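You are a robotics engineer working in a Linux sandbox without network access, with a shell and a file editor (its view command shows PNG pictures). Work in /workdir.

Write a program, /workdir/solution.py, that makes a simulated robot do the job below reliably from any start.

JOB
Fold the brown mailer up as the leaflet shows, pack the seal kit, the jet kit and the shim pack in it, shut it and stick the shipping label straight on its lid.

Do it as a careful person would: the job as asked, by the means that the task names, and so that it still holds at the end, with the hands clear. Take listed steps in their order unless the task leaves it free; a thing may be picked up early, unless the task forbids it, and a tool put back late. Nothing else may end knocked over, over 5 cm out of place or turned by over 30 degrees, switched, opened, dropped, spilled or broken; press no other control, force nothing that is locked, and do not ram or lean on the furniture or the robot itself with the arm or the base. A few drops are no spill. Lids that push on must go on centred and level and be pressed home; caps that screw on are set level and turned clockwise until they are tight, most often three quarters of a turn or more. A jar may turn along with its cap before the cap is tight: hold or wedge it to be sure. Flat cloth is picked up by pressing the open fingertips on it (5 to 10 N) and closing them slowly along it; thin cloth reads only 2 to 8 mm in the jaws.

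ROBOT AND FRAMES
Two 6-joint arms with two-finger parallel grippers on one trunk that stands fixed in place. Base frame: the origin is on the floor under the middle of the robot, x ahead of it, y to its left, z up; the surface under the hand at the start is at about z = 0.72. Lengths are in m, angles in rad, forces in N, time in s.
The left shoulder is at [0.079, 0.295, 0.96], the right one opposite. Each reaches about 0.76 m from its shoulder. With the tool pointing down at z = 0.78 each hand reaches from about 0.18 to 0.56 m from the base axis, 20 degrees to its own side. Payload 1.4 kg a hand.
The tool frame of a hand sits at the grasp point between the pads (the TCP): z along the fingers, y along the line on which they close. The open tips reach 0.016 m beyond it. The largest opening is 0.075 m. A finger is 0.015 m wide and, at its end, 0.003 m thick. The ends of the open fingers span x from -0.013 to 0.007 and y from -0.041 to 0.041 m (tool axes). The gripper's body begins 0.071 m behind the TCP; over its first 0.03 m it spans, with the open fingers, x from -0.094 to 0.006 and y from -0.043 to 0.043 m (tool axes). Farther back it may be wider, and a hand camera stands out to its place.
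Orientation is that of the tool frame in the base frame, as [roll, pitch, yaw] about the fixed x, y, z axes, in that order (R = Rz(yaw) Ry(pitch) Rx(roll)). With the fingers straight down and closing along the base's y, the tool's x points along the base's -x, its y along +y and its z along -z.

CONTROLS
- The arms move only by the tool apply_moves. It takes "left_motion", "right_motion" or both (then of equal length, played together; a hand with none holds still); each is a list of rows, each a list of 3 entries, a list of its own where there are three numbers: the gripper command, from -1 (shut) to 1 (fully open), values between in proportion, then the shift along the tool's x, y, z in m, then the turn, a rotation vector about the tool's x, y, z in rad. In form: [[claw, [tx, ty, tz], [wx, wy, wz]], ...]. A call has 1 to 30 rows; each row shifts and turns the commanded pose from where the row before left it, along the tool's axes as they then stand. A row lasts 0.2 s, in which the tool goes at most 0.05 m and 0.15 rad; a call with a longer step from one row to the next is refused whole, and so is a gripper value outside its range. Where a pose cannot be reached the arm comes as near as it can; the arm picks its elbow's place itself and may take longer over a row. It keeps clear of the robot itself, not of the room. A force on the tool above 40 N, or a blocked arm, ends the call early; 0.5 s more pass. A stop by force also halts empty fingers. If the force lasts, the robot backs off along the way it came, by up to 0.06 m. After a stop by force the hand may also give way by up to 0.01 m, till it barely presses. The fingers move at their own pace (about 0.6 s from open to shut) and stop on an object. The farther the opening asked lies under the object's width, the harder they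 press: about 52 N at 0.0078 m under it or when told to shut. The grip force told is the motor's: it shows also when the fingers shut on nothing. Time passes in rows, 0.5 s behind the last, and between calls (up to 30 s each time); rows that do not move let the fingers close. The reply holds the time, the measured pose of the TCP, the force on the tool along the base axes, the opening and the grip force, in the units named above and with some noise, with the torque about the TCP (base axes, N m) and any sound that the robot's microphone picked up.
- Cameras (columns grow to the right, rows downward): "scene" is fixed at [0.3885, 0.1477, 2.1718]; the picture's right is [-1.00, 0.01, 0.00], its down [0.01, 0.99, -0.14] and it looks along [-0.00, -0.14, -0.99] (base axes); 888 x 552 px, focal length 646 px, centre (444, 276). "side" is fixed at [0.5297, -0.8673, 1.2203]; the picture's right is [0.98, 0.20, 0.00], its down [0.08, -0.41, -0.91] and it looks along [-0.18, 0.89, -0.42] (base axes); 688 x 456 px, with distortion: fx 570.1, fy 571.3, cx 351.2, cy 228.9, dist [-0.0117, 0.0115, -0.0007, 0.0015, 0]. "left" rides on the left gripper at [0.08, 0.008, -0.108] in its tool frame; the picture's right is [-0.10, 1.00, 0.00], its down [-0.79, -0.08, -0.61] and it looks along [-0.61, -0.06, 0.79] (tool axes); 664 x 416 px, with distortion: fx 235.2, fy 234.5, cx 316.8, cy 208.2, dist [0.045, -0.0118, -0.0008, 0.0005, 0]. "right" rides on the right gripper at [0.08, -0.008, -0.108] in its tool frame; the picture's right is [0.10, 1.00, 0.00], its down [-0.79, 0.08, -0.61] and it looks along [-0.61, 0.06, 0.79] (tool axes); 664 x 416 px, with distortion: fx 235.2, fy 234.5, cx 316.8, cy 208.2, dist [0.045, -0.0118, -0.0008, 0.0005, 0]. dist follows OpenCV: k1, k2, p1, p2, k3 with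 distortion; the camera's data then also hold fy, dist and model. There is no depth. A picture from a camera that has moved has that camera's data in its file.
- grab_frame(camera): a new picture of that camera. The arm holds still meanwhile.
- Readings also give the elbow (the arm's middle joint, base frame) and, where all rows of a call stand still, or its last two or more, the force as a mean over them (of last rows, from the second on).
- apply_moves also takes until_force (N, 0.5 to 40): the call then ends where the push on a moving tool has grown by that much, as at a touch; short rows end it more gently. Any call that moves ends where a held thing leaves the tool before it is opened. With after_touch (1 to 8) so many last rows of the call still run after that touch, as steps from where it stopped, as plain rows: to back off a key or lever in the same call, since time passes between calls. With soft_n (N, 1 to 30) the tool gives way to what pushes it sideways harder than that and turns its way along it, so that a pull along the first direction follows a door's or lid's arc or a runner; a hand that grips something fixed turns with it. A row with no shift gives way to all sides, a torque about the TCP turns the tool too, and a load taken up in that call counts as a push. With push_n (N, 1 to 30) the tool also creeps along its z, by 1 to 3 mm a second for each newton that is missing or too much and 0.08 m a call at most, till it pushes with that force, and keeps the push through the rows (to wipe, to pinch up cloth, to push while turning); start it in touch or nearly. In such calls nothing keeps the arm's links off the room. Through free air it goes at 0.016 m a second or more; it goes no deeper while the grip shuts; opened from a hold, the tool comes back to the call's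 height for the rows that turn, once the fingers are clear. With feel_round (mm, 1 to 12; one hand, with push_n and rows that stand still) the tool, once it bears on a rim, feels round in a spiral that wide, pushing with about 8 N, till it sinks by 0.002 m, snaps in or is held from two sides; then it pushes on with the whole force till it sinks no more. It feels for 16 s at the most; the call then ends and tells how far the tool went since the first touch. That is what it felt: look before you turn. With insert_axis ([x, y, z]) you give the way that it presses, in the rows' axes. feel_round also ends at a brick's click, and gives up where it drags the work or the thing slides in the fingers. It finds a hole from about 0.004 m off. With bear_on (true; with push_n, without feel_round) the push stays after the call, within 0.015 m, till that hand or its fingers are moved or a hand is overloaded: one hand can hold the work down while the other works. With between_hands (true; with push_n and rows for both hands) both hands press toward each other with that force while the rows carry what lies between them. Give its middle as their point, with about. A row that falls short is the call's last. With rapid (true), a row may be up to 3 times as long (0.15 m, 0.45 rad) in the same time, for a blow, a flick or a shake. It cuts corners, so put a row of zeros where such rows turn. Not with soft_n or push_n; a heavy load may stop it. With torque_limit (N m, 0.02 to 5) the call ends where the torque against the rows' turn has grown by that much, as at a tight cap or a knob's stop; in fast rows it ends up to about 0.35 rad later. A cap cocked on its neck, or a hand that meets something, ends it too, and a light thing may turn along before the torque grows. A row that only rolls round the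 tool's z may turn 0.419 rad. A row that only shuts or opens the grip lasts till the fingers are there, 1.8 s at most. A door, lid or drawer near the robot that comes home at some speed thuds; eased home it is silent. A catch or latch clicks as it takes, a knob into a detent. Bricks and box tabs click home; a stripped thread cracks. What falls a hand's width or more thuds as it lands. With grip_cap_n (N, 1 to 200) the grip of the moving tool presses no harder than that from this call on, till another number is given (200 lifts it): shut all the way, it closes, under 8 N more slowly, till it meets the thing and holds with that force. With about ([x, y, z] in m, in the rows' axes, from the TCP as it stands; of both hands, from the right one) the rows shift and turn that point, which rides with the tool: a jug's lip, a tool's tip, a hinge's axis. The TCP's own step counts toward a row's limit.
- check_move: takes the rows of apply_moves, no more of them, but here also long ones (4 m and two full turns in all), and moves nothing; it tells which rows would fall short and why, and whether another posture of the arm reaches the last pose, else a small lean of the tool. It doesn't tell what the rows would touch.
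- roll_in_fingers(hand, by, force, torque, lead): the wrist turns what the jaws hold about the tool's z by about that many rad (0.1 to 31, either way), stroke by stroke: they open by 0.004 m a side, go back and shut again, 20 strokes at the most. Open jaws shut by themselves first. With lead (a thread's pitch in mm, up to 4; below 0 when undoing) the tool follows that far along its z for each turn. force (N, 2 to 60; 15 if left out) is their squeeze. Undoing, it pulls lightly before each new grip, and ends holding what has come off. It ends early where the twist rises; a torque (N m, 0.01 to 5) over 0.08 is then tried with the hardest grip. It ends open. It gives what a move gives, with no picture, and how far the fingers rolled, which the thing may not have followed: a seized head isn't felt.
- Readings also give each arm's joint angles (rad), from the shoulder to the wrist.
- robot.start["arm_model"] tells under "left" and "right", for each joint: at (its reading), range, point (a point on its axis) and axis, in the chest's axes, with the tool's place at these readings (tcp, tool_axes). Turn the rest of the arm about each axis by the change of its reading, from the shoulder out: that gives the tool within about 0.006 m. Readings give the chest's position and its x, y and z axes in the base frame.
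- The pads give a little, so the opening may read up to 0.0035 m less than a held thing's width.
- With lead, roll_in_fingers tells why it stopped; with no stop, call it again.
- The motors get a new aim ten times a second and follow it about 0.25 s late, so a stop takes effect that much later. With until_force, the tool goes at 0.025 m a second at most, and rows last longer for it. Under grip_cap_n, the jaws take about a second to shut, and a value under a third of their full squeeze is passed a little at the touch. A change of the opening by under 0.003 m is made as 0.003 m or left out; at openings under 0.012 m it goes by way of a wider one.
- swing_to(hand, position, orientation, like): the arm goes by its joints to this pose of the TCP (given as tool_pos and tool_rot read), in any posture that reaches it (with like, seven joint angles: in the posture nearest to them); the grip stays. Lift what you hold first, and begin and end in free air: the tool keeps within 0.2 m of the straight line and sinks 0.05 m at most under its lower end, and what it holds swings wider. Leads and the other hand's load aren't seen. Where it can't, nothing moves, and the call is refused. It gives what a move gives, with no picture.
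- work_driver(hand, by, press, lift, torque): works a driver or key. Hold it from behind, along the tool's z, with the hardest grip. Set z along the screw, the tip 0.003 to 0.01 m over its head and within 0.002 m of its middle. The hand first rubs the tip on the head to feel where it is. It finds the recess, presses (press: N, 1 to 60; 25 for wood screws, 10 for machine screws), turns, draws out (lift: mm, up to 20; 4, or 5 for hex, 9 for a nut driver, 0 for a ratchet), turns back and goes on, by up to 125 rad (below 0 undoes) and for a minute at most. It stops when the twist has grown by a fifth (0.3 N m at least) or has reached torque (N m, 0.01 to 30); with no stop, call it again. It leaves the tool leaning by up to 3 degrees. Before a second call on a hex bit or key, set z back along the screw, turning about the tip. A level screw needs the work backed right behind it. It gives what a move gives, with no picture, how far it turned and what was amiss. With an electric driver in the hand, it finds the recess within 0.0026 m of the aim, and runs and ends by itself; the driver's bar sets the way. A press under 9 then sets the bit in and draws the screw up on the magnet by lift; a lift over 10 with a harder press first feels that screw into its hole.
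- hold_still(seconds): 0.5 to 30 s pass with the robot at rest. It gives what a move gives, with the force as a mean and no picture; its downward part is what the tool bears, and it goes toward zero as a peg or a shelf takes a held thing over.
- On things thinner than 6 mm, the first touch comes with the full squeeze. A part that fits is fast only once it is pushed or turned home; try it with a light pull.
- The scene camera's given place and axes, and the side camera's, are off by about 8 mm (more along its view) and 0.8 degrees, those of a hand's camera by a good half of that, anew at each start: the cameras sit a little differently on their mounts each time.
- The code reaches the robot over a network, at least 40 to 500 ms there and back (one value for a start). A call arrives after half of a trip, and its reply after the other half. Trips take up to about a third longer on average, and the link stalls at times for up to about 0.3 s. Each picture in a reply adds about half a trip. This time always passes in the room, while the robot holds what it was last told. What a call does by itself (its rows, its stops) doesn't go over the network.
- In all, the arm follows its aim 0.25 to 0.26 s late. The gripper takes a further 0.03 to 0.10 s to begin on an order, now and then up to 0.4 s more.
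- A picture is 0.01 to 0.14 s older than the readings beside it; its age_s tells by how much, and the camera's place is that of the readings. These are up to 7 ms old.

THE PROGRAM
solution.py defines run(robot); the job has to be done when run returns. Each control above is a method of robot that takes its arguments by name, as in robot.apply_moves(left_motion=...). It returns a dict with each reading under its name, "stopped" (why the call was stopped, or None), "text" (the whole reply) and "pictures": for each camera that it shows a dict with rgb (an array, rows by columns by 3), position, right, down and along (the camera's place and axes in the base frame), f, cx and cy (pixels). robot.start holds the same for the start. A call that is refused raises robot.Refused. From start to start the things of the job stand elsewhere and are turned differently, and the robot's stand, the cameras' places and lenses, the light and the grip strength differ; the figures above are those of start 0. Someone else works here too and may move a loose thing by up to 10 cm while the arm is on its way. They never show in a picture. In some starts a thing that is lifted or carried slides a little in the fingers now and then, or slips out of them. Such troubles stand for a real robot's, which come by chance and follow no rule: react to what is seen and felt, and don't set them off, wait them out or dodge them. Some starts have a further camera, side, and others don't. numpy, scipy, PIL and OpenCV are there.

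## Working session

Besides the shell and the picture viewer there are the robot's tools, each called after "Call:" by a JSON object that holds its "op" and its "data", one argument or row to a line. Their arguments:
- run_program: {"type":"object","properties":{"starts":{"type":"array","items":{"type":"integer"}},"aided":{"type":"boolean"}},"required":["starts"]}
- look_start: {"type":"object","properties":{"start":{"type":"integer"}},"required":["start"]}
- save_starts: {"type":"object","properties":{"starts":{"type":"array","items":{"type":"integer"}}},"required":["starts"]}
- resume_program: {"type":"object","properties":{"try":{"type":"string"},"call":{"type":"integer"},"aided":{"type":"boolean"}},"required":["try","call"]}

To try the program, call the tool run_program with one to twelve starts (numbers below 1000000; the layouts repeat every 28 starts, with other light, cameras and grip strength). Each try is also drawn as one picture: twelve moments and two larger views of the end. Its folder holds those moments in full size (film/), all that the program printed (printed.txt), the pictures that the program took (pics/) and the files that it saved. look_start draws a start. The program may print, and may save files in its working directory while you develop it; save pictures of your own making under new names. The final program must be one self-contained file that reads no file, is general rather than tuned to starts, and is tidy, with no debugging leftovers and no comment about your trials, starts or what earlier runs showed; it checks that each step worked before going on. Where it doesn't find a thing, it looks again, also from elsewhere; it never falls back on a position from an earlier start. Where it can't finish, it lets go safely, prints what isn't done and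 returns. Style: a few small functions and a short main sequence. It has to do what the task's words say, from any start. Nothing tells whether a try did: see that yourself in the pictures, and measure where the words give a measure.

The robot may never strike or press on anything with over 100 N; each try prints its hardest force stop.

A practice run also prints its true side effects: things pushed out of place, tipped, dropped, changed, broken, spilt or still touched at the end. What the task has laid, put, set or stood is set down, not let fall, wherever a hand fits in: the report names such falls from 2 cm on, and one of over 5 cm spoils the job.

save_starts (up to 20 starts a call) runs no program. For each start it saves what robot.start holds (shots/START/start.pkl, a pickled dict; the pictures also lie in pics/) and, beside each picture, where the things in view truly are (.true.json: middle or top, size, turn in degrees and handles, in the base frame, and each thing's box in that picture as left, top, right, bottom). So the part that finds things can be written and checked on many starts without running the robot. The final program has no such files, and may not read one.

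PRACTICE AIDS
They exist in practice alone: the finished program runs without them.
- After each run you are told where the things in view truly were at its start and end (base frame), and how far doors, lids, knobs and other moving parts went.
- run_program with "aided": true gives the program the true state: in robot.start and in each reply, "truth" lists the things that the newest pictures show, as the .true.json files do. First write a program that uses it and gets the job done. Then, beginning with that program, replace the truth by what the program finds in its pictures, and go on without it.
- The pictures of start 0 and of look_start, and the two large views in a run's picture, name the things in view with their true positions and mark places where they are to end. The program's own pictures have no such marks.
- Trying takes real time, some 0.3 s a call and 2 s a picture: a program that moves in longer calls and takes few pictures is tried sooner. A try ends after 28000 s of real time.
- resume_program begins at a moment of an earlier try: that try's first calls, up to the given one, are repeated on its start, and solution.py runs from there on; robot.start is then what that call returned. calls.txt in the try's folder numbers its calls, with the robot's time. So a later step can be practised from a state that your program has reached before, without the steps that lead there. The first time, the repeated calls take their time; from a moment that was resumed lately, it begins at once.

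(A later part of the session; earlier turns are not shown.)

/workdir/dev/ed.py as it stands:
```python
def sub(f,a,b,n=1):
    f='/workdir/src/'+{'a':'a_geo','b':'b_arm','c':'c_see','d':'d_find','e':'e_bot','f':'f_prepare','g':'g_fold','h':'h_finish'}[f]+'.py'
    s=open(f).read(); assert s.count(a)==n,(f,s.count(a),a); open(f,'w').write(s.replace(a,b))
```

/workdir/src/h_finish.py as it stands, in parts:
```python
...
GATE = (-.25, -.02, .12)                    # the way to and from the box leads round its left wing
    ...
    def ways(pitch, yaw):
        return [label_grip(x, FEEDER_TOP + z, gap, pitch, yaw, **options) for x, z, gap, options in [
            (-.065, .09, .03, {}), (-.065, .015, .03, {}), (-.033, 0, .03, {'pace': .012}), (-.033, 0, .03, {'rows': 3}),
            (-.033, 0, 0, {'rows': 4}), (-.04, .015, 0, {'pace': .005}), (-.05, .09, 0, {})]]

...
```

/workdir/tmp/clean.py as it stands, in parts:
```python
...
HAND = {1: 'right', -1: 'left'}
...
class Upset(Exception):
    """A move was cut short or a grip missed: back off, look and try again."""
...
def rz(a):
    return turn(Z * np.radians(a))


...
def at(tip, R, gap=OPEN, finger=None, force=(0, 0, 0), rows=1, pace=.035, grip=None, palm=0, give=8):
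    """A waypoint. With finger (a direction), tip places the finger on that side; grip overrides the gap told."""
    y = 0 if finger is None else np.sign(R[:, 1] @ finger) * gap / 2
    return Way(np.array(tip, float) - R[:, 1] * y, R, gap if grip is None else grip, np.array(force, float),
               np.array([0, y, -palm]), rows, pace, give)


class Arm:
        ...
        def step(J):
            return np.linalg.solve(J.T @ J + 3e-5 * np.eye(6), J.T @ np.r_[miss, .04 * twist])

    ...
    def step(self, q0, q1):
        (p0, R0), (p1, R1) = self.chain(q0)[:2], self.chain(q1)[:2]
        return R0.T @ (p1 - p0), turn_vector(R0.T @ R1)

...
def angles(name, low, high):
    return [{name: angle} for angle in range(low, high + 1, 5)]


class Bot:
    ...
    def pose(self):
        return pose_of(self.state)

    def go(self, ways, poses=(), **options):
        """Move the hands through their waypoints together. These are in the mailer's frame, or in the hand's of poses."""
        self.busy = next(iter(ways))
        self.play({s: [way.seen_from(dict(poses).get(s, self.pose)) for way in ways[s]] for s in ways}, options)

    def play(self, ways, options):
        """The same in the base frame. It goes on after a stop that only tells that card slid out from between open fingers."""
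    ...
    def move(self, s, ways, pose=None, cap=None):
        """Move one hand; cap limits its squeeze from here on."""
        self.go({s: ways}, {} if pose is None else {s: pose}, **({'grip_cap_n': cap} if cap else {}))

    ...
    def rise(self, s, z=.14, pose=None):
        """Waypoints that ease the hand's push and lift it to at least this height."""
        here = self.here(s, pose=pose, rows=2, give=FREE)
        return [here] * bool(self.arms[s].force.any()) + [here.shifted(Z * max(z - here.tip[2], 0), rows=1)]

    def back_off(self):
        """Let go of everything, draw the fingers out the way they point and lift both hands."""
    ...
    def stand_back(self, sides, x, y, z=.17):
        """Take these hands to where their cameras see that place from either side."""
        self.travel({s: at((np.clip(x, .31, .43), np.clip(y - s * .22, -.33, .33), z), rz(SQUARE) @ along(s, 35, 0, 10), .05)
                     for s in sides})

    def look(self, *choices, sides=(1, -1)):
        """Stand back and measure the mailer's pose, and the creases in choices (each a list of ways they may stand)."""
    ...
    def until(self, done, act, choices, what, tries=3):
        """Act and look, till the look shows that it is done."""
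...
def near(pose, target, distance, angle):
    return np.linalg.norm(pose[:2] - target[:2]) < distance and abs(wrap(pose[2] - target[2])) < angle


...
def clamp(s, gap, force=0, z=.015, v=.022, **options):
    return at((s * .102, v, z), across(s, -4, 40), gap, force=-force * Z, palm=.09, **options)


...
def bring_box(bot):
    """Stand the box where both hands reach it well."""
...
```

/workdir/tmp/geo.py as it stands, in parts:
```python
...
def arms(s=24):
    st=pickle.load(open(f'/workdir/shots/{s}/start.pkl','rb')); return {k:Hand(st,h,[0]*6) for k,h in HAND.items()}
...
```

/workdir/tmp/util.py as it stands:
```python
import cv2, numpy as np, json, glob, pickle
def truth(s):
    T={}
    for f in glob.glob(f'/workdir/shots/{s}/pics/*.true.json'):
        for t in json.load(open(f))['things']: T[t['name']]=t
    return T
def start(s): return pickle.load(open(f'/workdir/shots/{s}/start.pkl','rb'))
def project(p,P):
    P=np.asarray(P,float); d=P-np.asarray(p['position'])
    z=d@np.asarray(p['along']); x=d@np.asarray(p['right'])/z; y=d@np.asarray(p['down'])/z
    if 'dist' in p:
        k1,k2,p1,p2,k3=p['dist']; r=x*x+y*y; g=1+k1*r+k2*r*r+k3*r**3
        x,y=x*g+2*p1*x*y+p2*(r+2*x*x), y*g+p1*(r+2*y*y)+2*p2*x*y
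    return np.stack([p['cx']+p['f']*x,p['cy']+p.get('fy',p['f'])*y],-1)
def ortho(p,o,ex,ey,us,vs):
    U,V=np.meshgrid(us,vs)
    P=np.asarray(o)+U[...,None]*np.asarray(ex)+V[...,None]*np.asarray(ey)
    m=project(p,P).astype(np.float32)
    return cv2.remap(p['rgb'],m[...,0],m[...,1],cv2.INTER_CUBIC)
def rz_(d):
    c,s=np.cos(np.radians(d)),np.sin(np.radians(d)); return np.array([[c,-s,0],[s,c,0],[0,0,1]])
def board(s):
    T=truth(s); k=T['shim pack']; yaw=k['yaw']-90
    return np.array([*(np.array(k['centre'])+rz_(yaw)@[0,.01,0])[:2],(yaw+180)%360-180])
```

```bash
cd /workdir; grep -E "^3(1[5-9]|2[0-9]|3[0-9]) " runs/093_start14/log.txt | cut -c1-330 | head -16; echo; grep -E "^(5[3-9]) " runs/093_start14/log.txt | cut -c1-400|head; echo; grep -E "^(149|15[0-5]) " runs/093_start6/log.txt | cut -c1-300
```

```text
315 758s act/fetch_kit:1355 L -383,-25,17 e-0,1,1 F1,-0,2 w51 M2,17,1/0
316 760s act/stow_kit:1365 L -382,-28,112 e0,-2,-3 F-0,-1,-2 w51 M2,17,1/0
317 765s act/stow_kit:1366 L 52,-4,104 e-2,-1,-1 F-2,-1,-1 w51 M2,17,1/0
318 769s act/stow_kit:1367 L 57,-2,16 e3,1,4 F0,0,0 w59 M2,18,1/0
319 !! act/stow_kit:1369  left hand out of reach, approached as far as the arm can: row 4 (row 4: the arm would meet the other arm; short by 0.004 m and 0.0 rad)
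320 REFUSED swing_to it found no way there; nothing moved
321 UPSET act/stow_kit:1369 a move fell short M2,18,1/0
322 !! act/back_off:688  left hand out of reach, approached as far as the arm can: row 7 (row 7: the arm would meet the other arm; short by 0.011 m and 0.0 rad)
323 REFUSED swing_to it found no way there; nothing moved
324 UPSET act/back_off:688 a move fell short M2,18,1/0
325 !! act/back_off:690  left hand out of reach, approached as far as the arm can: row 1 (row 1: the arm would meet the other arm; short by 0.019 m and 0.0 rad)
326 REFUSED swing_to it found no way there; nothing moved
327 UPSET act/back_off:690 a move fell short M2,18,1/0
328 781s act/back_off:688 R 118,-162,316 e-0,-1,-2 F1,-1,-2 w75 M2,18,1/0
329 782s act/back_off:690 R 118,-162,316 e-0,-1,-2 F0,0,-1 w75 M2,18,1/0
330 !! act/survey:807  left hand out of reach, approached as far as the arm can: row 3 (row 3: the arm would meet the other arm; short by 0.021 m and 0.0 rad) right hand out of reach, approached as far as the arm can: row 3

53 98s bring_mailer/drag:935 R 100,38,4 e1,0,1 F0,-3,11 w0 L -122,41,4 e-0,-2,1 F-0,1,9 w0 M3,18,1/1
54 102s bring_mailer/drag:944 R 104,46,4 e5,8,1 F4,3,11 w0 L -116,46,4 e6,3,0 F4,1,9 w0 M12,27,1/2
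55 103s bring_mailer/drag:944 R 100,42,4 e2,4,1 F3,6,10 w0 L -118,45,4 e3,1,1 F3,2,10 w0 M9,25,1/1
56 !! bring_mailer/drag:944 stopped in row 3 (right hand): the force on the tool passed its limit at 40 N (the reading 
58 UPSET bring_mailer/drag:944 stopped in row 3 (right hand): the force M8,24,2/1
59 114s bring_mailer/back_off:688 R 110,22,70 e-3,-1,-2 F0,0,-2 w20 M14,20,2/0

149 293s act/straddle:986 L -41,-97,5 e-1,-14,2 F2,-4,5 w75 M1,11,2/1
150 294s act/straddle:986 L -41,-94,5 e-1,-11,1 F-1,-6,5 w75 M1,11,2/1
151 295s act/straddle:986 L -27,-49,12 e13,35,9 F-0,-1,0 w75 M12,56,2/2
152 302s act/straddle:994 L -27,-48,1 e13,-12,-0 F1,-6,20 w74 M12,57,2/2 F=2
153 !! act/straddle:996 stopped in row 9 (left hand): the force on the tool passed its limit at 40 N (the readings 
155 UPSET act/straddle:996 stopped in row 9 (left hand): the force  M12,61,1/2 F=14
```

```bash
cd /workdir/dev; cat > /tmp/x.py <<'E'
from ed import sub
sub('e', """                rest = slip and {**self.last, **{s: ways[s][plans[s][min(i + int(slip[1]), n - 1)][-1]:] for s in ways}}
                if slip and rest[1 if slip[2] == 'right' else -1][0].gap:
                    return self.play(rest, options)
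                raise Upset(reason)
""", """                if slip:
                    row, s = min(i + int(slip[1]), n - 1), 1 if slip[2] == 'right' else -1
                    if any(step[2] for step in plans[s][max(row - 4, 0):row + 1]) if s in plans else self.arms[s].gap:
                        return self.play({**self.last, **{s: ways[s][plans[s][row][-1]:] for s in ways}}, options)
                raise Upset(reason)
""")
sub('f', """    if seen is None or not near(seen, bot.things['board'], .015, 6):
        raise Upset('the board is not where it was')
    bot.things['board'] = seen
""", """    if seen is None or not near(seen, bot.things['board'], .028, 6):
        raise Upset('the board is not where it was')
    rail = rz(seen[2]) @ U                  # the hand's camera may not see both of its ends
    bot.things['board'] = seen = seen - rail * (rail @ (seen - bot.things['board']))
""")
sub('g', """    bot.until(lambda: near(bot.pose, target, .012, 4), act, [angles('lid', -20, 20)], 'the box does not move')
""", """    bot.until(lambda: near(bot.pose, target, .012, 4), act, [angles('lid', -20, 20)], 'the box does not move')


def seat_walls(bot):
    \"\"\"Press the tops of both side walls level with the palms.\"\"\"
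    try:
        bot.go({s: bot.rise(s) + [clamp(s, .04, 0, .11, -.02), clamp(s, .04, 0, .11, -.02, rows=2), clamp(s, .04, 0, .03),
                                  clamp(s, .018, rows=3)] for s in HAND})
        bot.go({s: [clamp(s, .018, 26), clamp(s, .018, 26, rows=10), clamp(s, .018, rows=4), clamp(s, .04, rows=3),
                    clamp(s, .04, 0, .11, -.02)] for s in HAND})
    except Upset:
        bot.back_off()
    bot.look()
""")
sub('h', """    ('stand the box ready', bring_box),
""", """    ('stand the box ready', lambda bot: (bring_box(bot), seat_walls(bot))),
""")
sub('h', """    bot.move(-1, bot.rise(-1, .12) + [at(GATE""", """    bot.stand_back([1], *bot.pose[:2])
    bot.move(-1, bot.rise(-1, .12) + [at(GATE""")
sub('h', """        for stage in [(42, 76, .048, 3, 0), (42, 90, .048, 4.5, 0), (44, 103, .042, 5, 0), (49, 110, .036, 5, 1.5),
                      (56, 111, .036, 4.5, 2.5), (63, 110, .036, 4.5, 2.5), (70, 108, .036, 4, 2.5)]:
""", """        for stage in [(42, 76, .048, 3, 0), (42, 90, .048, 4.5, 0), (44, 103, .042, 5, 0), (49, 110, .036, 5, 1.5),
                      (56, 111, .036, 4.5, 2.5), (63, 110, .036, 4.5, 2.5), (70, 108, .036, 4, 2.5)]:
""")
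E
PYTHONPATH=. python /tmp/x.py; cat mockall; grep -n "find_label\|def \|lambda" mock2.py | cut -c1-170 | head -40
```

```text
#!/bin/bash
cd /workdir; (python dev/mock2.py "*range(14)" $@ > tmp/m1.txt & python dev/mock2.py "*range(14,28)" $@ > tmp/m2.txt; wait); cat tmp/m1.txt tmp/m2.txt | awk '/^start/{s=$2; t=t" "s $3; next}{print s, $0}END{print t}' | cut -c1-400 | sort -k2,2n -k3,3 -s
9:def caps(arm,q,w):
21:def segd(a,b):
26:def slab(c):
29:def box(x,y,h,d=.012):
34:def hand(w):
44:def cloud(arm,q,w):
48:def pdist(P,R,t,O):
53:ab=lambda n:''.join(w[0] for w in n.split()) if ' ' in n else n
55:    __lt__=lambda s,o:True
56:    __gt__=lambda s,o:o<.0065
57:    def __sub__(s,o): return 0
58:    def __add__(s,o): return .02
60:def mock(n,card=False,show=None,hook=None,setup=False):
69:        def rep(m):
73:        def apply_moves(m,**k):
78:        def swing_to(m,**k): return m.rep()
79:        def check_move(m,**k): m.n+=1; return m.rep()
80:        def grab_frame(m,camera): m.t+=.4; m.pics+=1; return st
81:        def hold_still(m,seconds): m.t+=seconds; return m.rep()
83:    Bot.width=lambda b,s:Any(b.arms[s].gap)
84:    def view(b,s=None): robot.grab_frame(''); return realview
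87:    g['search']=lambda *a,**k:(pose0,1); g['mount_shift']=lambda v:np.zeros(3); g['fit']=lambda v,state,*a:(state,[99]); g['track']=lambda v,state,*a:state
88:    def board(): 
91:    g['find_board']=g['board_under_kits']=lambda *a:board()
92:    def kitpose(k):
95:    g['find_kit']=lambda v,k,*a:kitpose(k)
96:    g['find_label']=lambda v,near,span,swing,height=None,least=0,length=0:W['label'] if height is None else np.array(near)
97:    def wrapf(name,after):
99:        def h(*a,**k):
102:    wrapf('stow_kit',lambda b,kit,d:packed.update({kit:g['SLOTS'][kit]}))
103:    def pushed(b,s,hinge,out,*a):
106:    def note(key,val):
108:    def where():
109:        fs=[f for f in traceback.extract_stack() if f.filename=='sol' and f.name not in('go','play','move','run','until','<lambda>','<listcomp>','<genexpr>')]
111:    def watch(plans):
139:    def go2(b,ways,poses=(),**k):
150:    def can2(b,s,ways,pose):
173:def scan(expr,folds,xs,ys,n=24,card=False,yaw=-90,pre='',obst=False):
```

```bash
cd /workdir; sed -i "s/g\['find_label'\]=lambda v,near,span,swing,height=None,least=0,length=0:W\['label'\] if height is None else np.array(near)/g['find_label']=lambda v,near,span,swing,ground=None,*a:W['label'] if ground is None else np.array(near)/" dev/mock2.py; dev/mockall | cut -c1-200 | tail -32
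```

```text
 0:t=968 1:t=957 2:t=964 3:t=966 4:t=962 5:t=961 6:t=970 7:t=971 8:t=968 9:t=974 10:t=966 11:t=951 12:t=966 13:t=971 14:t=963 15:t=970 16:t=983 17:t=967 18:t=946 19:t=967 20:t=966 21:t=965 22:t=969 23
23:   2 drag:f171 slab 33 -1 10/12 7
25:   6 overfold_front_wall:g181 arms 12 4/5 8 5
0:   6 overfold_front_wall:g185 arms 12 3/10 8 5
1:   6 overfold_front_wall:g185 arms 11 3/10 8 5
3:   6 overfold_front_wall:g185 arms 11 3/10 8 5
6:   6 overfold_front_wall:g185 arms 11 3/10 8 5
7:   6 overfold_front_wall:g185 arms 10 3/10 8 5
13:   6 overfold_front_wall:g185 arms 11 3/10 8 5
15:   6 overfold_front_wall:g185 arms 11 3/10 8 5
17:   6 overfold_front_wall:g185 arms 11 3/10 8 5
21:   6 overfold_front_wall:g185 arms 11 3/10 8 5
24:   6 overfold_front_wall:g185 arms 11 3/10 8 5
25:   6 overfold_front_wall:g185 arms 9 2/10 8 5
2:   9 roll_side:g252 board 6 -1 body 16/26
10:   9 roll_side:g252 board 5 -1 fing 16/26
13:   9 roll_side:g252 board 6 -1 body 16/26
16:   9 roll_side:g252 board 4 -1 fing 16/26
23:   9 roll_side:g252 board 3 -1 fing 16/26
27:   9 roll_side:g252 board 8 -1 fing 16/26
8:   17 peel_label:h220 slab 33 1 19/37 9
19:   17 peel_label:h220 slab 31 1 19/37 9
```

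```bash
cd /workdir; cp -r src tmp/src_095; dev/build "OPT.update()"
```

```text
(no output)
```

Call:
{"op": "run_program", "data": {
  "starts": [28,30,32,33,35,38,41,46,47,21,22,23],
  "aided": true
}}

```text
start 28: the program ran to its end; ended at 1049 s after 436 calls; force stops 0; side effects: none; picture: runs/095_start28/film.png
truly, at the start (base frame, m): brown mailer middle [0.291, -0.089, 0.721], turned -71.0 degrees; seal kit middle [0.451, 0.237, 0.74], turned 26.0 degrees; brown mailer inside top [0.295, -0.088, 0.723], turned -71.0 degrees; jet kit middle [0.381, 0.382, 0.74], turned 26.0 degrees; shim pack middle [0.416, 0.31, 0.74], turned 26.0 degrees; shipping label middle [0.422, -0.358, 0.795], turned -113.0 degrees; brown mailer back wall middle [0.384, -0.058, 0.721], turned to -0.0 degrees (shut 90.0, open 0.0); brown mailer front wall middle [0.2, -0.12, 0.721], turned to 0.0 degrees (shut 90.0, open 0.0); brown mailer right outer wall middle [0.336, -0.221, 0.721], turned to 0.0 degrees (shut 90.0, open 0.0); brown mailer right back ear middle [0.423, -0.179, 0.721], turned to 0.0 degrees (shut 90.0, open 0.0); brown mailer right front ear middle [0.242, -0.241, 0.721], turned to -0.0 degrees (shut 90.0, open 0.0); brown mailer right wall top middle [0.349, -0.257, 0.721], turned to 0.0 degrees (shut 90.0, open 0.0); brown mailer left outer wall middle [0.247, 0.043, 0.721], turned to 0.0 degrees (shut 90.0, open 0.0); brown mailer left back ear middle [0.341, 0.063, 0.721], turned to 0.0 degrees (shut 90.0, open 0.0); brown mailer lid middle [0.474, -0.027, 0.721], turned to -0.0 degrees (shut 90.0, open 0.0); brown mailer left front ear middle [0.16, 0.001, 0.721], turned to -0.0 degrees (shut 90.0, open 0.0)
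truly, at the end (base frame, m): brown mailer middle [0.426, -0.005, 0.721], turned -94.0 degrees; seal kit middle [0.419, -0.06, 0.731], turned -4.0 degrees; brown mailer inside top [0.43, -0.005, 0.723], turned -94.0 degrees; jet kit middle [0.425, 0.054, 0.731], turned -4.0 degrees; shim pack middle [0.42, -0.003, 0.731], turned -4.0 degrees; shipping label middle [0.423, -0.022, 0.792], turned -93.0 degrees; brown mailer right wall top middle [0.42, -0.105, 0.792], turned to 93.7 degrees (shut 90.0, open 0.0); brown mailer left wall top middle [0.432, 0.095, 0.792], turned to 93.2 degrees (shut 90.0, open 0.0); brown mailer right front ear middle [0.386, -0.103, 0.756], turned to 89.6 degrees (shut 90.0, open 0.0); brown mailer left front ear middle [0.398, 0.097, 0.756], turned to 89.6 degrees (shut 90.0, open 0.0); brown mailer front wall middle [0.364, -0.001, 0.757], turned to 89.3 degrees (shut 90.0, open 0.0); brown mailer tuck flap middle [0.367, -0.001, 0.756], turned to 88.5 degrees (shut 90.0, open 0.0); brown mailer lid middle [0.426, -0.005, 0.79], turned to 91.1 degrees (shut 90.0, open 0.0); brown mailer right lid wing middle [0.421, -0.096, 0.764], turned to 91.7 degrees (shut 90.0, open 0.0); brown mailer left lid wing middle [0.433, 0.087, 0.764], turned to 89.2 degrees (shut 90.0, open 0.0); brown mailer right outer wall middle [0.42, -0.108, 0.757], turned to 89.6 degrees (shut 90.0, open 0.0)
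truly, parts that move: brown mailer back wall turns from 90 (shut) to 0 (open) degrees: -0 at the start, -0 to 92.2 on the way, 91.1 at the end; brown mailer front wall turns from 90 (shut) to 0 (open) degrees: 0 at the start, 0 to 161.6 on the way, 89.3 at the end; brown mailer right outer wall turns from 90 (shut) to 0 (open) degrees: 0 at the start, -1.5 to 90.4 on the way, 89.6 at the end; brown mailer right back ear turns from 90 (shut) to 0 (open) degrees: 0 at the start, 0 to 172 on the way, 89.6 at the end; brown mailer right front ear turns from 90 (shut) to 0 (open) degrees: -0 at the start, -78.9 to 166.1 on the way, 89.6 at the end; brown mailer right wall top turns from 90 (shut) to 0 (open) degrees: 0 at the start, -0.1 to 93.9 on the way, 93.7 at the end; brown mailer left outer wall turns from 90 (shut) to 0 (open) degrees: 0 at the start, -0.1 to 90.4 on the way, 89.6 at the end; brown mailer left back ear turns from 90 (shut) to 0 (open) degrees: 0 at the start, 0 to 172 on the way, 89.6 at the end
done 436 1049

start 30: the program ran to its end; ended at 987 s after 424 calls; force stops 0; side effects: none; picture: runs/095_start30/film.png
truly, at the start (base frame, m): brown mailer middle [0.417, -0.135, 0.721], turned -58.0 degrees; seal kit middle [0.543, 0.308, 0.74], turned -117.0 degrees; brown mailer inside top [0.421, -0.133, 0.723], turned -58.0 degrees; jet kit middle [0.685, 0.235, 0.74], turned -117.0 degrees; shim pack middle [0.614, 0.272, 0.74], turned -117.0 degrees; shipping label middle [0.53, -0.442, 0.795], turned -83.0 degrees; brown mailer front wall middle [0.335, -0.186, 0.721], turned to 0.0 degrees (shut 90.0, open 0.0); brown mailer right front ear middle [0.402, -0.294, 0.721], turned to -0.0 degrees (shut 90.0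, open 0.0); brown mailer left front ear middle [0.269, -0.076, 0.721], turned to -0.0 degrees (shut 90.0, open 0.0); brown mailer right outer wall middle [0.49, -0.253, 0.721], turned to 0.0 degrees (shut 90.0, open 0.0); brown mailer left outer wall middle [0.344, -0.017, 0.721], turned to 0.0 degrees (shut 90.0, open 0.0); brown mailer back wall middle [0.5, -0.084, 0.721], turned to -0.0 degrees (shut 90.0, open 0.0); brown mailer right wall top middle [0.51, -0.287, 0.721], turned to 0.0 degrees (shut 90.0, open 0.0); brown mailer left wall top middle [0.324, 0.017, 0.721], turned to 0.0 degrees (shut 90.0, open 0.0); brown mailer right back ear middle [0.565, -0.194, 0.721], turned to 0.0 degrees (shut 90.0, open 0.0); brown mailer right inner wall middle [0.53, -0.319, 0.721], turned to 0.0 degrees (shut 90.0, open 0.0)
truly, at the end (base frame, m): brown mailer middle [0.414, 0.003, 0.721], turned -95.0 degrees; seal kit middle [0.404, -0.051, 0.731], turned 175.0 degrees; brown mailer inside top [0.418, 0.002, 0.723], turned -95.0 degrees; jet kit middle [0.417, 0.063, 0.731], turned 174.0 degrees; shim pack middle [0.408, 0.008, 0.731], turned 175.0 degrees; shipping label middle [0.415, -0.015, 0.792], turned -97.0 degrees; brown mailer right wall top middle [0.405, -0.097, 0.792], turned to 93.4 degrees (shut 90.0, open 0.0); brown mailer left wall top middle [0.424, 0.102, 0.792], turned to 93.3 degrees (shut 90.0, open 0.0); brown mailer right front ear middle [0.371, -0.094, 0.756], turned to 89.6 degrees (shut 90.0, open 0.0); brown mailer left front ear middle [0.39, 0.106, 0.756], turned to 89.6 degrees (shut 90.0, open 0.0); brown mailer right lid wing middle [0.407, -0.089, 0.764], turned to 89.9 degrees (shut 90.0, open 0.0); brown mailer front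 wall middle [0.353, 0.009, 0.757], turned to 89.3 degrees (shut 90.0, open 0.0); brown mailer right outer wall middle [0.404, -0.1, 0.757], turned to 89.6 degrees (shut 90.0, open 0.0); brown mailer tuck flap middle [0.356, 0.008, 0.756], turned to 88.5 degrees (shut 90.0, open 0.0); brown mailer right inner wall middle [0.405, -0.093, 0.757], turned to 86.0 degrees (shut 90.0, open 0.0); brown mailer lid middle [0.415, 0.003, 0.79], turned to 91.1 degrees (shut 90.0, open 0.0)
truly, parts that move: brown mailer front wall turns from 90 (shut) to 0 (open) degrees: 0 at the start, 0 to 161.6 on the way, 89.3 at the end; brown mailer right front ear turns from 90 (shut) to 0 (open) degrees: -0 at the start, -78.9 to 166 on the way, 89.6 at the end; brown mailer left front ear turns from 90 (shut) to 0 (open) degrees: -0 at the start, -78.9 to 165.5 on the way, 89.6 at the end; brown mailer right outer wall turns from 90 (shut) to 0 (open) degrees: 0 at the start, -1.9 to 90.4 on the way, 89.6 at the end; brown mailer left outer wall turns from 90 (shut) to 0 (open) degrees: 0 at the start, -0.5 to 90.4 on the way, 89.6 at the end; brown mailer back wall turns from 90 (shut) to 0 (open) degrees: -0 at the start, -0 to 92.2 on the way, 91.1 at the end; brown mailer right wall top turns from 90 (shut) to 0 (open) degrees: 0 at the start, 0 to 93.5 on the way, 93.4 at the end; brown mailer left wall top turns from 90 (shut) to 0 (open) degrees: 0 at the start, -0.4 to 93.4 on the way, 93.3 at the end
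done 424 987

start 32: the program ran to its end; ended at 1092 s after 449 calls; force stops 0; side effects: none; picture: runs/095_start32/film.png
truly, at the start (base frame, m): brown mailer middle [0.396, -0.194, 0.721], turned -73.0 degrees; seal kit middle [0.586, 0.313, 0.74], turned -169.0 degrees; brown mailer inside top [0.4, -0.193, 0.723], turned -73.0 degrees; jet kit middle [0.618, 0.156, 0.74], turned -169.0 degrees; shim pack middle [0.602, 0.235, 0.74], turned -169.0 degrees; shipping label middle [0.556, -0.417, 0.795], turned -73.0 degrees; brown mailer front wall middle [0.304, -0.223, 0.721], turned to 0.0 degrees (shut 90.0, open 0.0); brown mailer left front ear middle [0.267, -0.101, 0.721], turned to -0.0 degrees (shut 90.0, open 0.0); brown mailer right front ear middle [0.343, -0.344, 0.721], turned to -0.0 degrees (shut 90.0, open 0.0); brown mailer left outer wall middle [0.355, -0.061, 0.721], turned to 0.0 degrees (shut 90.0, open 0.0); brown mailer right outer wall middle [0.438, -0.327, 0.721], turned to 0.0 degrees (shut 90.0, open 0.0); brown mailer back wall middle [0.489, -0.165, 0.721], turned to -0.0 degrees (shut 90.0, open 0.0); brown mailer left wall top middle [0.343, -0.024, 0.721], turned to 0.0 degrees (shut 90.0, open 0.0); brown mailer right wall top middle [0.45, -0.364, 0.721], turned to 0.0 degrees (shut 90.0, open 0.0); brown mailer left back ear middle [0.449, -0.044, 0.721], turned to 0.0 degrees (shut 90.0, open 0.0); brown mailer right back ear middle [0.526, -0.287, 0.721], turned to 0.0 degrees (shut 90.0, open 0.0)
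truly, at the end (base frame, m): brown mailer middle [0.399, 0.007, 0.721], turned -97.0 degrees; seal kit middle [0.387, -0.044, 0.731], turned 173.0 degrees; brown mailer inside top [0.403, 0.006, 0.723], turned -97.0 degrees; jet kit middle [0.404, 0.069, 0.731], turned 172.0 degrees; shim pack middle [0.393, 0.013, 0.731], turned 173.0 degrees; shipping label middle [0.4, -0.014, 0.792], turned -99.0 degrees; brown mailer right wall top middle [0.386, -0.093, 0.792], turned to 92.8 degrees (shut 90.0, open 0.0); brown mailer right front ear middle [0.352, -0.088, 0.756], turned to 89.6 degrees (shut 90.0, open 0.0); brown mailer left wall top middle [0.412, 0.106, 0.792], turned to 92.5 degrees (shut 90.0, open 0.0); brown mailer right lid wing middle [0.388, -0.085, 0.764], turned to 89.6 degrees (shut 90.0, open 0.0); brown mailer left front ear middle [0.378, 0.11, 0.756], turned to 89.6 degrees (shut 90.0, open 0.0); brown mailer front wall middle [0.338, 0.015, 0.757], turned to 89.3 degrees (shut 90.0, open 0.0); brown mailer right outer wall middle [0.386, -0.096, 0.757], turned to 89.6 degrees (shut 90.0, open 0.0); brown mailer right inner wall middle [0.387, -0.089, 0.757], turned to 86.7 degrees (shut 90.0, open 0.0); brown mailer tuck flap middle [0.341, 0.014, 0.756], turned to 88.5 degrees (shut 90.0, open 0.0); brown mailer lid middle [0.399, 0.007, 0.79], turned to 91.1 degrees (shut 90.0, open 0.0)
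truly, parts that move: brown mailer front wall turns from 90 (shut) to 0 (open) degrees: 0 at the start, 0 to 162.1 on the way, 89.3 at the end; brown mailer left front ear turns from 90 (shut) to 0 (open) degrees: -0 at the start, -78.9 to 166.5 on the way, 89.6 at the end; brown mailer right front ear turns from 90 (shut) to 0 (open) degrees: -0 at the start, -78.9 to 165.1 on the way, 89.6 at the end; brown mailer left outer wall turns from 90 (shut) to 0 (open) degrees: 0 at the start, -0.3 to 90.4 on the way, 89.6 at the end; brown mailer right outer wall turns from 90 (shut) to 0 (open) degrees: 0 at the start, -2.4 to 90.4 on the way, 89.6 at the end; brown mailer back wall turns from 90 (shut) to 0 (open) degrees: -0 at the start, -0 to 92.2 on the way, 90.9 at the end; brown mailer left wall top turns from 90 (shut) to 0 (open) degrees: 0 at the start, 0 to 92.6 on the way, 92.5 at the end; brown mailer right wall top turns from 90 (shut) to 0 (open) degrees: 0 at the start, -0.2 to 92.9 on the way, 92.8 at the end
done 449 1091

start 33: the program ran to its end; ended at 1076 s after 427 calls; force stops 0; side effects: none; picture: runs/095_start33/film.png
truly, at the start (base frame, m): brown mailer middle [0.316, 0.015, 0.721], turned -119.0 degrees; seal kit middle [0.464, 0.433, 0.74], turned -145.0 degrees; brown mailer inside top [0.319, 0.013, 0.723], turned -119.0 degrees; jet kit middle [0.556, 0.302, 0.74], turned -145.0 degrees; shim pack middle [0.51, 0.368, 0.74], turned -145.0 degrees; shipping label middle [0.434, -0.404, 0.795], turned -83.0 degrees; brown mailer right back ear middle [0.338, -0.143, 0.721], turned to 0.0 degrees (shut 90.0, open 0.0); brown mailer back wall middle [0.401, -0.032, 0.721], turned to -0.0 degrees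 (shut 90.0, open 0.0); brown mailer right outer wall middle [0.249, -0.107, 0.721], turned to 0.0 degrees (shut 90.0, open 0.0); brown mailer right wall top middle [0.23, -0.141, 0.721], turned to 0.0 degrees (shut 90.0, open 0.0); brown mailer right lid wing middle [0.427, -0.182, 0.721], turned to 0.0 degrees (shut 90.0, open 0.0); brown mailer right front ear middle [0.17, -0.05, 0.721], turned to -0.0 degrees (shut 90.0, open 0.0); brown mailer front wall middle [0.231, 0.062, 0.721], turned to 0.0 degrees (shut 90.0, open 0.0); brown mailer lid middle [0.484, -0.079, 0.721], turned to -0.0 degrees (shut 90.0, open 0.0); brown mailer right inner wall middle [0.211, -0.174, 0.721], turned to 0.0 degrees (shut 90.0, open 0.0); brown mailer left back ear middle [0.462, 0.08, 0.721], turned to 0.0 degrees (shut 90.0, open 0.0)
truly, at the end (base frame, m): brown mailer middle [0.407, 0.004, 0.721], turned -92.0 degrees; seal kit middle [0.4, -0.049, 0.731], turned 178.0 degrees; brown mailer inside top [0.411, 0.004, 0.723], turned -92.0 degrees; jet kit middle [0.404, 0.065, 0.731], turned 177.0 degrees; shim pack middle [0.399, 0.008, 0.731], turned 178.0 degrees; shipping label middle [0.407, -0.014, 0.792], turned -93.0 degrees; brown mailer right wall top middle [0.404, -0.096, 0.792], turned to 92.9 degrees (shut 90.0, open 0.0); brown mailer left wall top middle [0.411, 0.104, 0.792], turned to 93.4 degrees (shut 90.0, open 0.0); brown mailer right outer wall middle [0.404, -0.099, 0.757], turned to 89.6 degrees (shut 90.0, open 0.0); brown mailer left outer wall middle [0.411, 0.108, 0.757], turned to 89.6 degrees (shut 90.0, open 0.0); brown mailer right lid wing middle [0.405, -0.087, 0.764], turned to 91.9 degrees (shut 90.0, open 0.0); brown mailer right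 inner wall middle [0.404, -0.092, 0.757], turned to 86.5 degrees (shut 90.0, open 0.0); brown mailer left lid wing middle [0.412, 0.096, 0.764], turned to 90.7 degrees (shut 90.0, open 0.0); brown mailer right back ear middle [0.437, -0.097, 0.755], turned to 89.6 degrees (shut 90.0, open 0.0); brown mailer left front ear middle [0.377, 0.105, 0.756], turned to 89.6 degrees (shut 90.0, open 0.0); brown mailer left inner wall middle [0.411, 0.1, 0.757], turned to 86.0 degrees (shut 90.0, open 0.0)
truly, parts that move: brown mailer right back ear turns from 90 (shut) to 0 (open) degrees: 0 at the start, 0 to 172 on the way, 89.6 at the end; brown mailer back wall turns from 90 (shut) to 0 (open) degrees: -0 at the start, -0 to 92.2 on the way, 91.1 at the end; brown mailer right outer wall turns from 90 (shut) to 0 (open) degrees: 0 at the start, -1.1 to 90.4 on the way, 89.6 at the end; brown mailer right wall top turns from 90 (shut) to 0 (open) degrees: 0 at the start, -0.1 to 93.1 on the way, 92.9 at the end; brown mailer right lid wing turns from 90 (shut) to 0 (open) degrees: 0 at the start, 0 to 154.1 on the way, 91.9 at the end; brown mailer right front ear turns from 90 (shut) to 0 (open) degrees: -0 at the start, -78.9 to 164.8 on the way, 89.6 at the end; brown mailer front wall turns from 90 (shut) to 0 (open) degrees: 0 at the start, 0 to 161.7 on the way, 89.3 at the end; brown mailer lid turns from 90 (shut) to 0 (open) degrees: -0 at the start, -1.3 to 91.5 on the way, 91.1 at the end
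done 427 1073

start 35: the program ran to its end; ended at 1135 s after 487 calls; force stops 0; side effects: none; picture: runs/095_start35/film.png
truly, at the start (base frame, m): brown mailer middle [0.37, 0.054, 0.721], turned -71.0 degrees; seal kit middle [0.654, 0.45, 0.74], turned 119.0 degrees; brown mailer inside top [0.373, 0.055, 0.723], turned -71.0 degrees; jet kit middle [0.513, 0.373, 0.74], turned 119.0 degrees; shim pack middle [0.584, 0.411, 0.74], turned 119.0 degrees; shipping label middle [0.517, -0.283, 0.795], turned -112.0 degrees; label feeder middle [0.552, -0.297, 0.757], turned -112.0 degrees; brown mailer right inner wall middle [0.44, -0.151, 0.721], turned to 0.0 degrees (shut 90.0, open 0.0); brown mailer right front ear middle [0.321, -0.098, 0.721], turned to -0.0 degrees (shut 90.0, open 0.0); brown mailer right wall top middle [0.428, -0.114, 0.721], turned to 0.0 degrees (shut 90.0, open 0.0); brown mailer left inner wall middle [0.299, 0.258, 0.721], turned to 0.0 degrees (shut 90.0, open 0.0); brown mailer right outer wall middle [0.415, -0.078, 0.721], turned to 0.0 degrees (shut 90.0, open 0.0); parts order board middle [0.579, 0.42, 0.734], turned 29.0 degrees; brown mailer left wall top middle [0.312, 0.222, 0.721], turned to 0.0 degrees (shut 90.0, open 0.0)
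truly, at the end (base frame, m): brown mailer middle [0.407, -0.001, 0.721], turned -96.0 degrees; seal kit middle [0.397, -0.054, 0.731], turned -6.0 degrees; brown mailer inside top [0.411, -0.001, 0.723], turned -96.0 degrees; jet kit middle [0.408, 0.059, 0.731], turned -7.0 degrees; shim pack middle [0.402, 0.003, 0.731], turned -6.0 degrees; shipping label middle [0.405, -0.018, 0.792], turned -96.0 degrees; brown mailer right wall top middle [0.397, -0.101, 0.792], turned to 93.5 degrees (shut 90.0, open 0.0); brown mailer left wall top middle [0.417, 0.099, 0.792], turned to 93.7 degrees (shut 90.0, open 0.0); brown mailer right front ear middle [0.362, -0.097, 0.756], turned to 89.6 degrees (shut 90.0, open 0.0); brown mailer right lid wing middle [0.398, -0.092, 0.764], turned to 90.8 degrees (shut 90.0, open 0.0); brown mailer left front ear middle [0.383, 0.102, 0.756], turned to 89.6 degrees (shut 90.0, open 0.0); brown mailer right outer wall middle [0.396, -0.104, 0.757], turned to 89.6 degrees (shut 90.0, open 0.0); brown mailer right inner wall middle [0.397, -0.097, 0.757], turned to 86.0 degrees (shut 90.0, open 0.0); brown mailer lid middle [0.407, -0.001, 0.79], turned to 91.1 degrees (shut 90.0, open 0.0); brown mailer front wall middle [0.345, 0.005, 0.757], turned to 89.3 degrees (shut 90.0, open 0.0); brown mailer tuck flap middle [0.348, 0.005, 0.756], turned to 88.5 degrees (shut 90.0, open 0.0)
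truly, parts that move: brown mailer right inner wall turns from 90 (shut) to 0 (open) degrees: 0 at the start, 0 to 120.7 on the way, 86 at the end; brown mailer right front ear turns from 90 (shut) to 0 (open) degrees: -0 at the start, -78.9 to 165.8 on the way, 89.6 at the end; brown mailer right wall top turns from 90 (shut) to 0 (open) degrees: 0 at the start, 0 to 93.6 on the way, 93.5 at the end; brown mailer left inner wall turns from 90 (shut) to 0 (open) degrees: 0 at the start, 0 to 123 on the way, 85.7 at the end; brown mailer right outer wall turns from 90 (shut) to 0 (open) degrees: 0 at the start, -2.6 to 90.4 on the way, 89.6 at the end; brown mailer left wall top turns from 90 (shut) to 0 (open) degrees: 0 at the start, -0.1 to 93.8 on the way, 93.7 at the end; brown mailer left outer wall turns from 90 (shut) to 0 (open) degrees: 0 at the start, -0.1 to 90.4 on the way, 89.6 at the end; brown mailer left back ear turns from 90 (shut) to 0 (open) degrees: 0 at the start, 0 to 172 on the way, 89.6 at the end
done 487 1135

start 38: the program ran to its end; ended at 1014 s after 444 calls; force stops 0; side effects: none; picture: runs/095_start38/film.png
truly, at the start (base frame, m): brown mailer middle [0.291, 0.001, 0.721], turned -63.0 degrees; seal kit middle [0.526, 0.347, 0.74], turned 106.0 degrees; brown mailer inside top [0.294, 0.002, 0.723], turned -63.0 degrees; jet kit middle [0.372, 0.303, 0.74], turned 106.0 degrees; shim pack middle [0.449, 0.325, 0.74], turned 106.0 degrees; shipping label middle [0.515, -0.383, 0.795], turned -96.0 degrees; brown mailer right outer wall middle [0.353, -0.123, 0.721], turned to 0.0 degrees (shut 90.0, open 0.0); brown mailer right wall top middle [0.371, -0.158, 0.721], turned to 0.0 degrees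 (shut 90.0, open 0.0); brown mailer right front ear middle [0.263, -0.156, 0.721], turned to -0.0 degrees (shut 90.0, open 0.0); brown mailer right back ear middle [0.434, -0.07, 0.721], turned to 0.0 degrees (shut 90.0, open 0.0); brown mailer right inner wall middle [0.388, -0.192, 0.721], turned to 0.0 degrees (shut 90.0, open 0.0); brown mailer front wall middle [0.204, -0.043, 0.721], turned to 0.0 degrees (shut 90.0, open 0.0); brown mailer back wall middle [0.377, 0.044, 0.721], turned to -0.0 degrees (shut 90.0, open 0.0); brown mailer right lid wing middle [0.516, -0.018, 0.721], turned to 0.0 degrees (shut 90.0, open 0.0); brown mailer lid middle [0.462, 0.087, 0.721], turned to -0.0 degrees (shut 90.0, open 0.0); brown mailer left outer wall middle [0.228, 0.125, 0.721], turned to 0.0 degrees (shut 90.0, open 0.0)
truly, at the end (base frame, m): brown mailer middle [0.425, 0.005, 0.721], turned -93.0 degrees; seal kit middle [0.421, -0.048, 0.731], turned 177.0 degrees; brown mailer inside top [0.429, 0.005, 0.723], turned -93.0 degrees; jet kit middle [0.424, 0.066, 0.731], turned -3.0 degrees; shim pack middle [0.42, 0.009, 0.731], turned 176.0 degrees; shipping label middle [0.424, -0.012, 0.792], turned -94.0 degrees; brown mailer right wall top middle [0.42, -0.095, 0.792], turned to 92.8 degrees (shut 90.0, open 0.0); brown mailer left wall top middle [0.431, 0.106, 0.792], turned to 93.1 degrees (shut 90.0, open 0.0); brown mailer right front ear middle [0.386, -0.093, 0.756], turned to 89.6 degrees (shut 90.0, open 0.0); brown mailer left front ear middle [0.397, 0.107, 0.756], turned to 89.6 degrees (shut 90.0, open 0.0); brown mailer front wall middle [0.363, 0.009, 0.757], turned to 89.3 degrees (shut 90.0, open 0.0); brown mailer right lid wing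 middle [0.421, -0.087, 0.764], turned to 89.2 degrees (shut 90.0, open 0.0); brown mailer tuck flap middle [0.366, 0.009, 0.756], turned to 88.5 degrees (shut 90.0, open 0.0); brown mailer right outer wall middle [0.42, -0.098, 0.757], turned to 89.6 degrees (shut 90.0, open 0.0); brown mailer lid middle [0.426, 0.005, 0.79], turned to 91.1 degrees (shut 90.0, open 0.0); brown mailer right inner wall middle [0.42, -0.091, 0.757], turned to 86.6 degrees (shut 90.0, open 0.0)
truly, parts that move: brown mailer right outer wall turns from 90 (shut) to 0 (open) degrees: 0 at the start, -2.5 to 90.4 on the way, 89.6 at the end; brown mailer right wall top turns from 90 (shut) to 0 (open) degrees: 0 at the start, -0.1 to 93 on the way, 92.8 at the end; brown mailer right front ear turns from 90 (shut) to 0 (open) degrees: -0 at the start, -78.9 to 166.3 on the way, 89.6 at the end; brown mailer right back ear turns from 90 (shut) to 0 (open) degrees: 0 at the start, 0 to 172 on the way, 89.6 at the end; brown mailer right inner wall turns from 90 (shut) to 0 (open) degrees: 0 at the start, 0 to 136.5 on the way, 86.6 at the end; brown mailer front wall turns from 90 (shut) to 0 (open) degrees: 0 at the start, 0 to 161.8 on the way, 89.3 at the end; brown mailer back wall turns from 90 (shut) to 0 (open) degrees: -0 at the start, -0 to 92.2 on the way, 90.9 at the end; brown mailer right lid wing turns from 90 (shut) to 0 (open) degrees: 0 at the start, 0 to 156.5 on the way, 89.2 at the end
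done 444 1013

start 41: the program ran to its end; ended at 999 s after 464 calls; force stops 0; side effects: none; picture: runs/095_start41/film.png
truly, at the start (base frame, m): brown mailer middle [0.332, 0.057, 0.721], turned -73.0 degrees; seal kit middle [0.541, 0.374, 0.74], turned 94.0 degrees; brown mailer inside top [0.336, 0.058, 0.723], turned -73.0 degrees; jet kit middle [0.381, 0.364, 0.74], turned 94.0 degrees; shim pack middle [0.461, 0.369, 0.74], turned 94.0 degrees; shipping label middle [0.431, -0.324, 0.795], turned -87.0 degrees; brown mailer right front ear middle [0.277, -0.093, 0.721], turned to -0.0 degrees (shut 90.0, open 0.0); brown mailer front wall middle [0.239, 0.029, 0.721], turned to 0.0 degrees (shut 90.0, open 0.0); brown mailer right outer wall middle [0.372, -0.076, 0.721], turned to 0.0 degrees (shut 90.0, open 0.0); brown mailer right wall top middle [0.383, -0.114, 0.721], turned to 0.0 degrees (shut 90.0, open 0.0); brown mailer right inner wall middle [0.394, -0.15, 0.721], turned to 0.0 degrees (shut 90.0, open 0.0); brown mailer right back ear middle [0.46, -0.038, 0.721], turned to 0.0 degrees (shut 90.0, open 0.0); brown mailer back wall middle [0.425, 0.085, 0.721], turned to -0.0 degrees (shut 90.0, open 0.0); brown mailer left front ear middle [0.203, 0.152, 0.721], turned to -0.0 degrees (shut 90.0, open 0.0); brown mailer left wall top middle [0.281, 0.227, 0.721], turned to 0.0 degrees (shut 90.0, open 0.0); brown mailer left inner wall middle [0.27, 0.264, 0.721], turned to 0.0 degrees (shut 90.0, open 0.0)
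truly, at the end (base frame, m): brown mailer middle [0.414, 0.008, 0.721], turned -93.0 degrees; seal kit middle [0.406, -0.047, 0.731], turned -4.0 degrees; brown mailer inside top [0.418, 0.007, 0.723], turned -93.0 degrees; jet kit middle [0.409, 0.068, 0.731], turned -3.0 degrees; shim pack middle [0.405, 0.013, 0.731], turned -2.0 degrees; shipping label middle [0.408, -0.012, 0.792], turned -95.0 degrees; brown mailer right wall top middle [0.409, -0.092, 0.792], turned to 93.3 degrees (shut 90.0, open 0.0); brown mailer left wall top middle [0.419, 0.108, 0.792], turned to 92.8 degrees (shut 90.0, open 0.0); brown mailer right front ear middle [0.374, -0.091, 0.756], turned to 89.6 degrees (shut 90.0, open 0.0); brown mailer left front ear middle [0.385, 0.109, 0.756], turned to 89.6 degrees (shut 90.0, open 0.0); brown mailer front wall middle [0.352, 0.011, 0.757], turned to 89.3 degrees (shut 90.0, open 0.0); brown mailer tuck flap middle [0.355, 0.011, 0.756], turned to 88.5 degrees (shut 90.0, open 0.0); brown mailer right lid wing middle [0.41, -0.084, 0.764], turned to 91.5 degrees (shut 90.0, open 0.0); brown mailer lid middle [0.414, 0.008, 0.79], turned to 91.1 degrees (shut 90.0, open 0.0); brown mailer right outer wall middle [0.409, -0.096, 0.757], turned to 89.6 degrees (shut 90.0, open 0.0); brown mailer right inner wall middle [0.409, -0.089, 0.757], turned to 86.1 degrees (shut 90.0, open 0.0)
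truly, parts that move: brown mailer right front ear turns from 90 (shut) to 0 (open) degrees: -0 at the start, -78.9 to 166.7 on the way, 89.6 at the end; brown mailer front wall turns from 90 (shut) to 0 (open) degrees: 0 at the start, -0.1 to 161.7 on the way, 89.3 at the end; brown mailer right outer wall turns from 90 (shut) to 0 (open) degrees: 0 at the start, -2.1 to 90.4 on the way, 89.6 at the end; brown mailer right wall top turns from 90 (shut) to 0 (open) degrees: 0 at the start, -0.1 to 93.5 on the way, 93.3 at the end; brown mailer right inner wall turns from 90 (shut) to 0 (open) degrees: 0 at the start, -0.1 to 126.8 on the way, 86.1 at the end; brown mailer right back ear turns from 90 (shut) to 0 (open) degrees: 0 at the start, 0 to 172 on the way, 89.6 at the end; brown mailer back wall turns from 90 (shut) to 0 (open) degrees: -0 at the start, -0 to 92.2 on the way, 91.1 at the end; brown mailer left front ear turns from 90 (shut) to 0 (open) degrees: -0 at the start, -78.9 to 165.7 on the way, 89.6 at the end
done 464 998

start 46: the program ran to its end; ended at 1163 s after 482 calls; force stops 0; side effects: post board was pushed out of place; picture: runs/095_start46/film.png
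truly, at the start (base frame, m): brown mailer middle [0.414, -0.129, 0.721], turned -58.0 degrees; seal kit middle [0.602, 0.241, 0.74], turned 95.0 degrees; brown mailer inside top [0.418, -0.127, 0.723], turned -58.0 degrees; jet kit middle [0.442, 0.226, 0.74], turned 95.0 degrees; shim pack middle [0.522, 0.234, 0.74], turned 95.0 degrees; shipping label middle [0.57, -0.438, 0.795], turned -74.0 degrees; brown mailer front wall middle [0.332, -0.18, 0.721], turned to 0.0 degrees (shut 90.0, open 0.0); brown mailer right front ear middle [0.4, -0.288, 0.721], turned to -0.0 degrees (shut 90.0, open 0.0); brown mailer left front ear middle [0.266, -0.071, 0.721], turned to -0.0 degrees (shut 90.0, open 0.0); brown mailer right outer wall middle [0.487, -0.248, 0.721], turned to 0.0 degrees (shut 90.0, open 0.0); brown mailer left outer wall middle [0.341, -0.011, 0.721], turned to 0.0 degrees (shut 90.0, open 0.0); brown mailer right wall top middle [0.507, -0.281, 0.721], turned to 0.0 degrees (shut 90.0, open 0.0); brown mailer back wall middle [0.497, -0.078, 0.721], turned to -0.0 degrees (shut 90.0, open 0.0); brown mailer right inner wall middle [0.527, -0.313, 0.721], turned to 0.0 degrees (shut 90.0, open 0.0); brown mailer left wall top middle [0.321, 0.022, 0.721], turned to 0.0 degrees (shut 90.0, open 0.0); brown mailer right back ear middle [0.563, -0.188, 0.721], turned to 0.0 degrees (shut 90.0, open 0.0)
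truly, at the end (base frame, m): brown mailer middle [0.42, -0.005, 0.721], turned -93.0 degrees; seal kit middle [0.414, -0.061, 0.731], turned -4.0 degrees; brown mailer inside top [0.424, -0.005, 0.723], turned -93.0 degrees; jet kit middle [0.419, 0.052, 0.731], turned -4.0 degrees; shim pack middle [0.413, -0.003, 0.731], turned -4.0 degrees; shipping label middle [0.42, -0.023, 0.792], turned -95.0 degrees; brown mailer right wall top middle [0.414, -0.105, 0.792], turned to 93.5 degrees (shut 90.0, open 0.0); brown mailer left wall top middle [0.426, 0.095, 0.792], turned to 93.2 degrees (shut 90.0, open 0.0); brown mailer right front ear middle [0.38, -0.103, 0.756], turned to 89.6 degrees (shut 90.0, open 0.0); brown mailer left front ear middle [0.391, 0.097, 0.756], turned to 89.6 degrees (shut 90.0, open 0.0); brown mailer right lid wing middle [0.415, -0.097, 0.764], turned to 90.3 degrees (shut 90.0, open 0.0); brown mailer lid middle [0.42, -0.005, 0.79], turned to 91.1 degrees (shut 90.0, open 0.0); brown mailer front wall middle [0.358, -0.002, 0.757], turned to 89.3 degrees (shut 90.0, open 0.0); brown mailer right outer wall middle [0.414, -0.109, 0.757], turned to 89.6 degrees (shut 90.0, open 0.0); brown mailer right inner wall middle [0.414, -0.101, 0.757], turned to 85.9 degrees (shut 90.0, open 0.0); brown mailer tuck flap middle [0.361, -0.002, 0.756], turned to 88.5 degrees (shut 90.0, open 0.0)
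truly, parts that move: brown mailer front wall turns from 90 (shut) to 0 (open) degrees: 0 at the start, 0 to 161.7 on the way, 89.3 at the end; brown mailer right front ear turns from 90 (shut) to 0 (open) degrees: -0 at the start, -78.9 to 166.1 on the way, 89.6 at the end; brown mailer left front ear turns from 90 (shut) to 0 (open) degrees: -0 at the start, -78.9 to 166.3 on the way, 89.6 at the end; brown mailer right outer wall turns from 90 (shut) to 0 (open) degrees: 0 at the start, -1.9 to 90.4 on the way, 89.6 at the end; brown mailer left outer wall turns from 90 (shut) to 0 (open) degrees: 0 at the start, -0.4 to 90.4 on the way, 89.6 at the end; brown mailer right wall top turns from 90 (shut) to 0 (open) degrees: 0 at the start, -0.1 to 93.6 on the way, 93.5 at the end; brown mailer back wall turns from 90 (shut) to 0 (open) degrees: -0 at the start, -0.1 to 92.2 on the way, 91.1 at the end; brown mailer right inner wall turns from 90 (shut) to 0 (open) degrees: 0 at the start, 0 to 121.8 on the way, 85.9 at the end
FAILED step 18 the board does not move 478 1153

start 47: the program ran to its end; ended at 1105 s after 461 calls; force stops 0; side effects: none; picture: runs/095_start47/film.png
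truly, at the start (base frame, m): brown mailer middle [0.245, -0.17, 0.721], turned -88.0 degrees; seal kit middle [0.55, 0.237, 0.74], turned 67.0 degrees; brown mailer inside top [0.249, -0.17, 0.723], turned -88.0 degrees; jet kit middle [0.403, 0.3, 0.74], turned 67.0 degrees; shim pack middle [0.476, 0.268, 0.74], turned 67.0 degrees; shipping label middle [0.47, -0.406, 0.795], turned -66.0 degrees; brown mailer left inner wall middle [0.236, 0.046, 0.721], turned to 0.0 degrees (shut 90.0, open 0.0); parts order board middle [0.48, 0.278, 0.734], turned -23.0 degrees; brown mailer left back ear middle [0.335, -0.039, 0.721], turned to 0.0 degrees (shut 90.0, open 0.0); brown mailer left wall top middle [0.238, 0.008, 0.721], turned to 0.0 degrees (shut 90.0, open 0.0); brown mailer back wall middle [0.342, -0.166, 0.721], turned to -0.0 degrees (shut 90.0, open 0.0); brown mailer left lid wing middle [0.433, -0.044, 0.721], turned to 0.0 degrees (shut 90.0, open 0.0); brown mailer left outer wall middle [0.239, -0.031, 0.721], turned to 0.0 degrees (shut 90.0, open 0.0); brown mailer right back ear middle [0.345, -0.294, 0.721], turned to 0.0 degrees (shut 90.0, open 0.0); brown mailer lid middle [0.437, -0.162, 0.721], turned to -0.0 degrees (shut 90.0, open 0.0); brown mailer front wall middle [0.148, -0.174, 0.721], turned to 0.0 degrees (shut 90.0, open 0.0)
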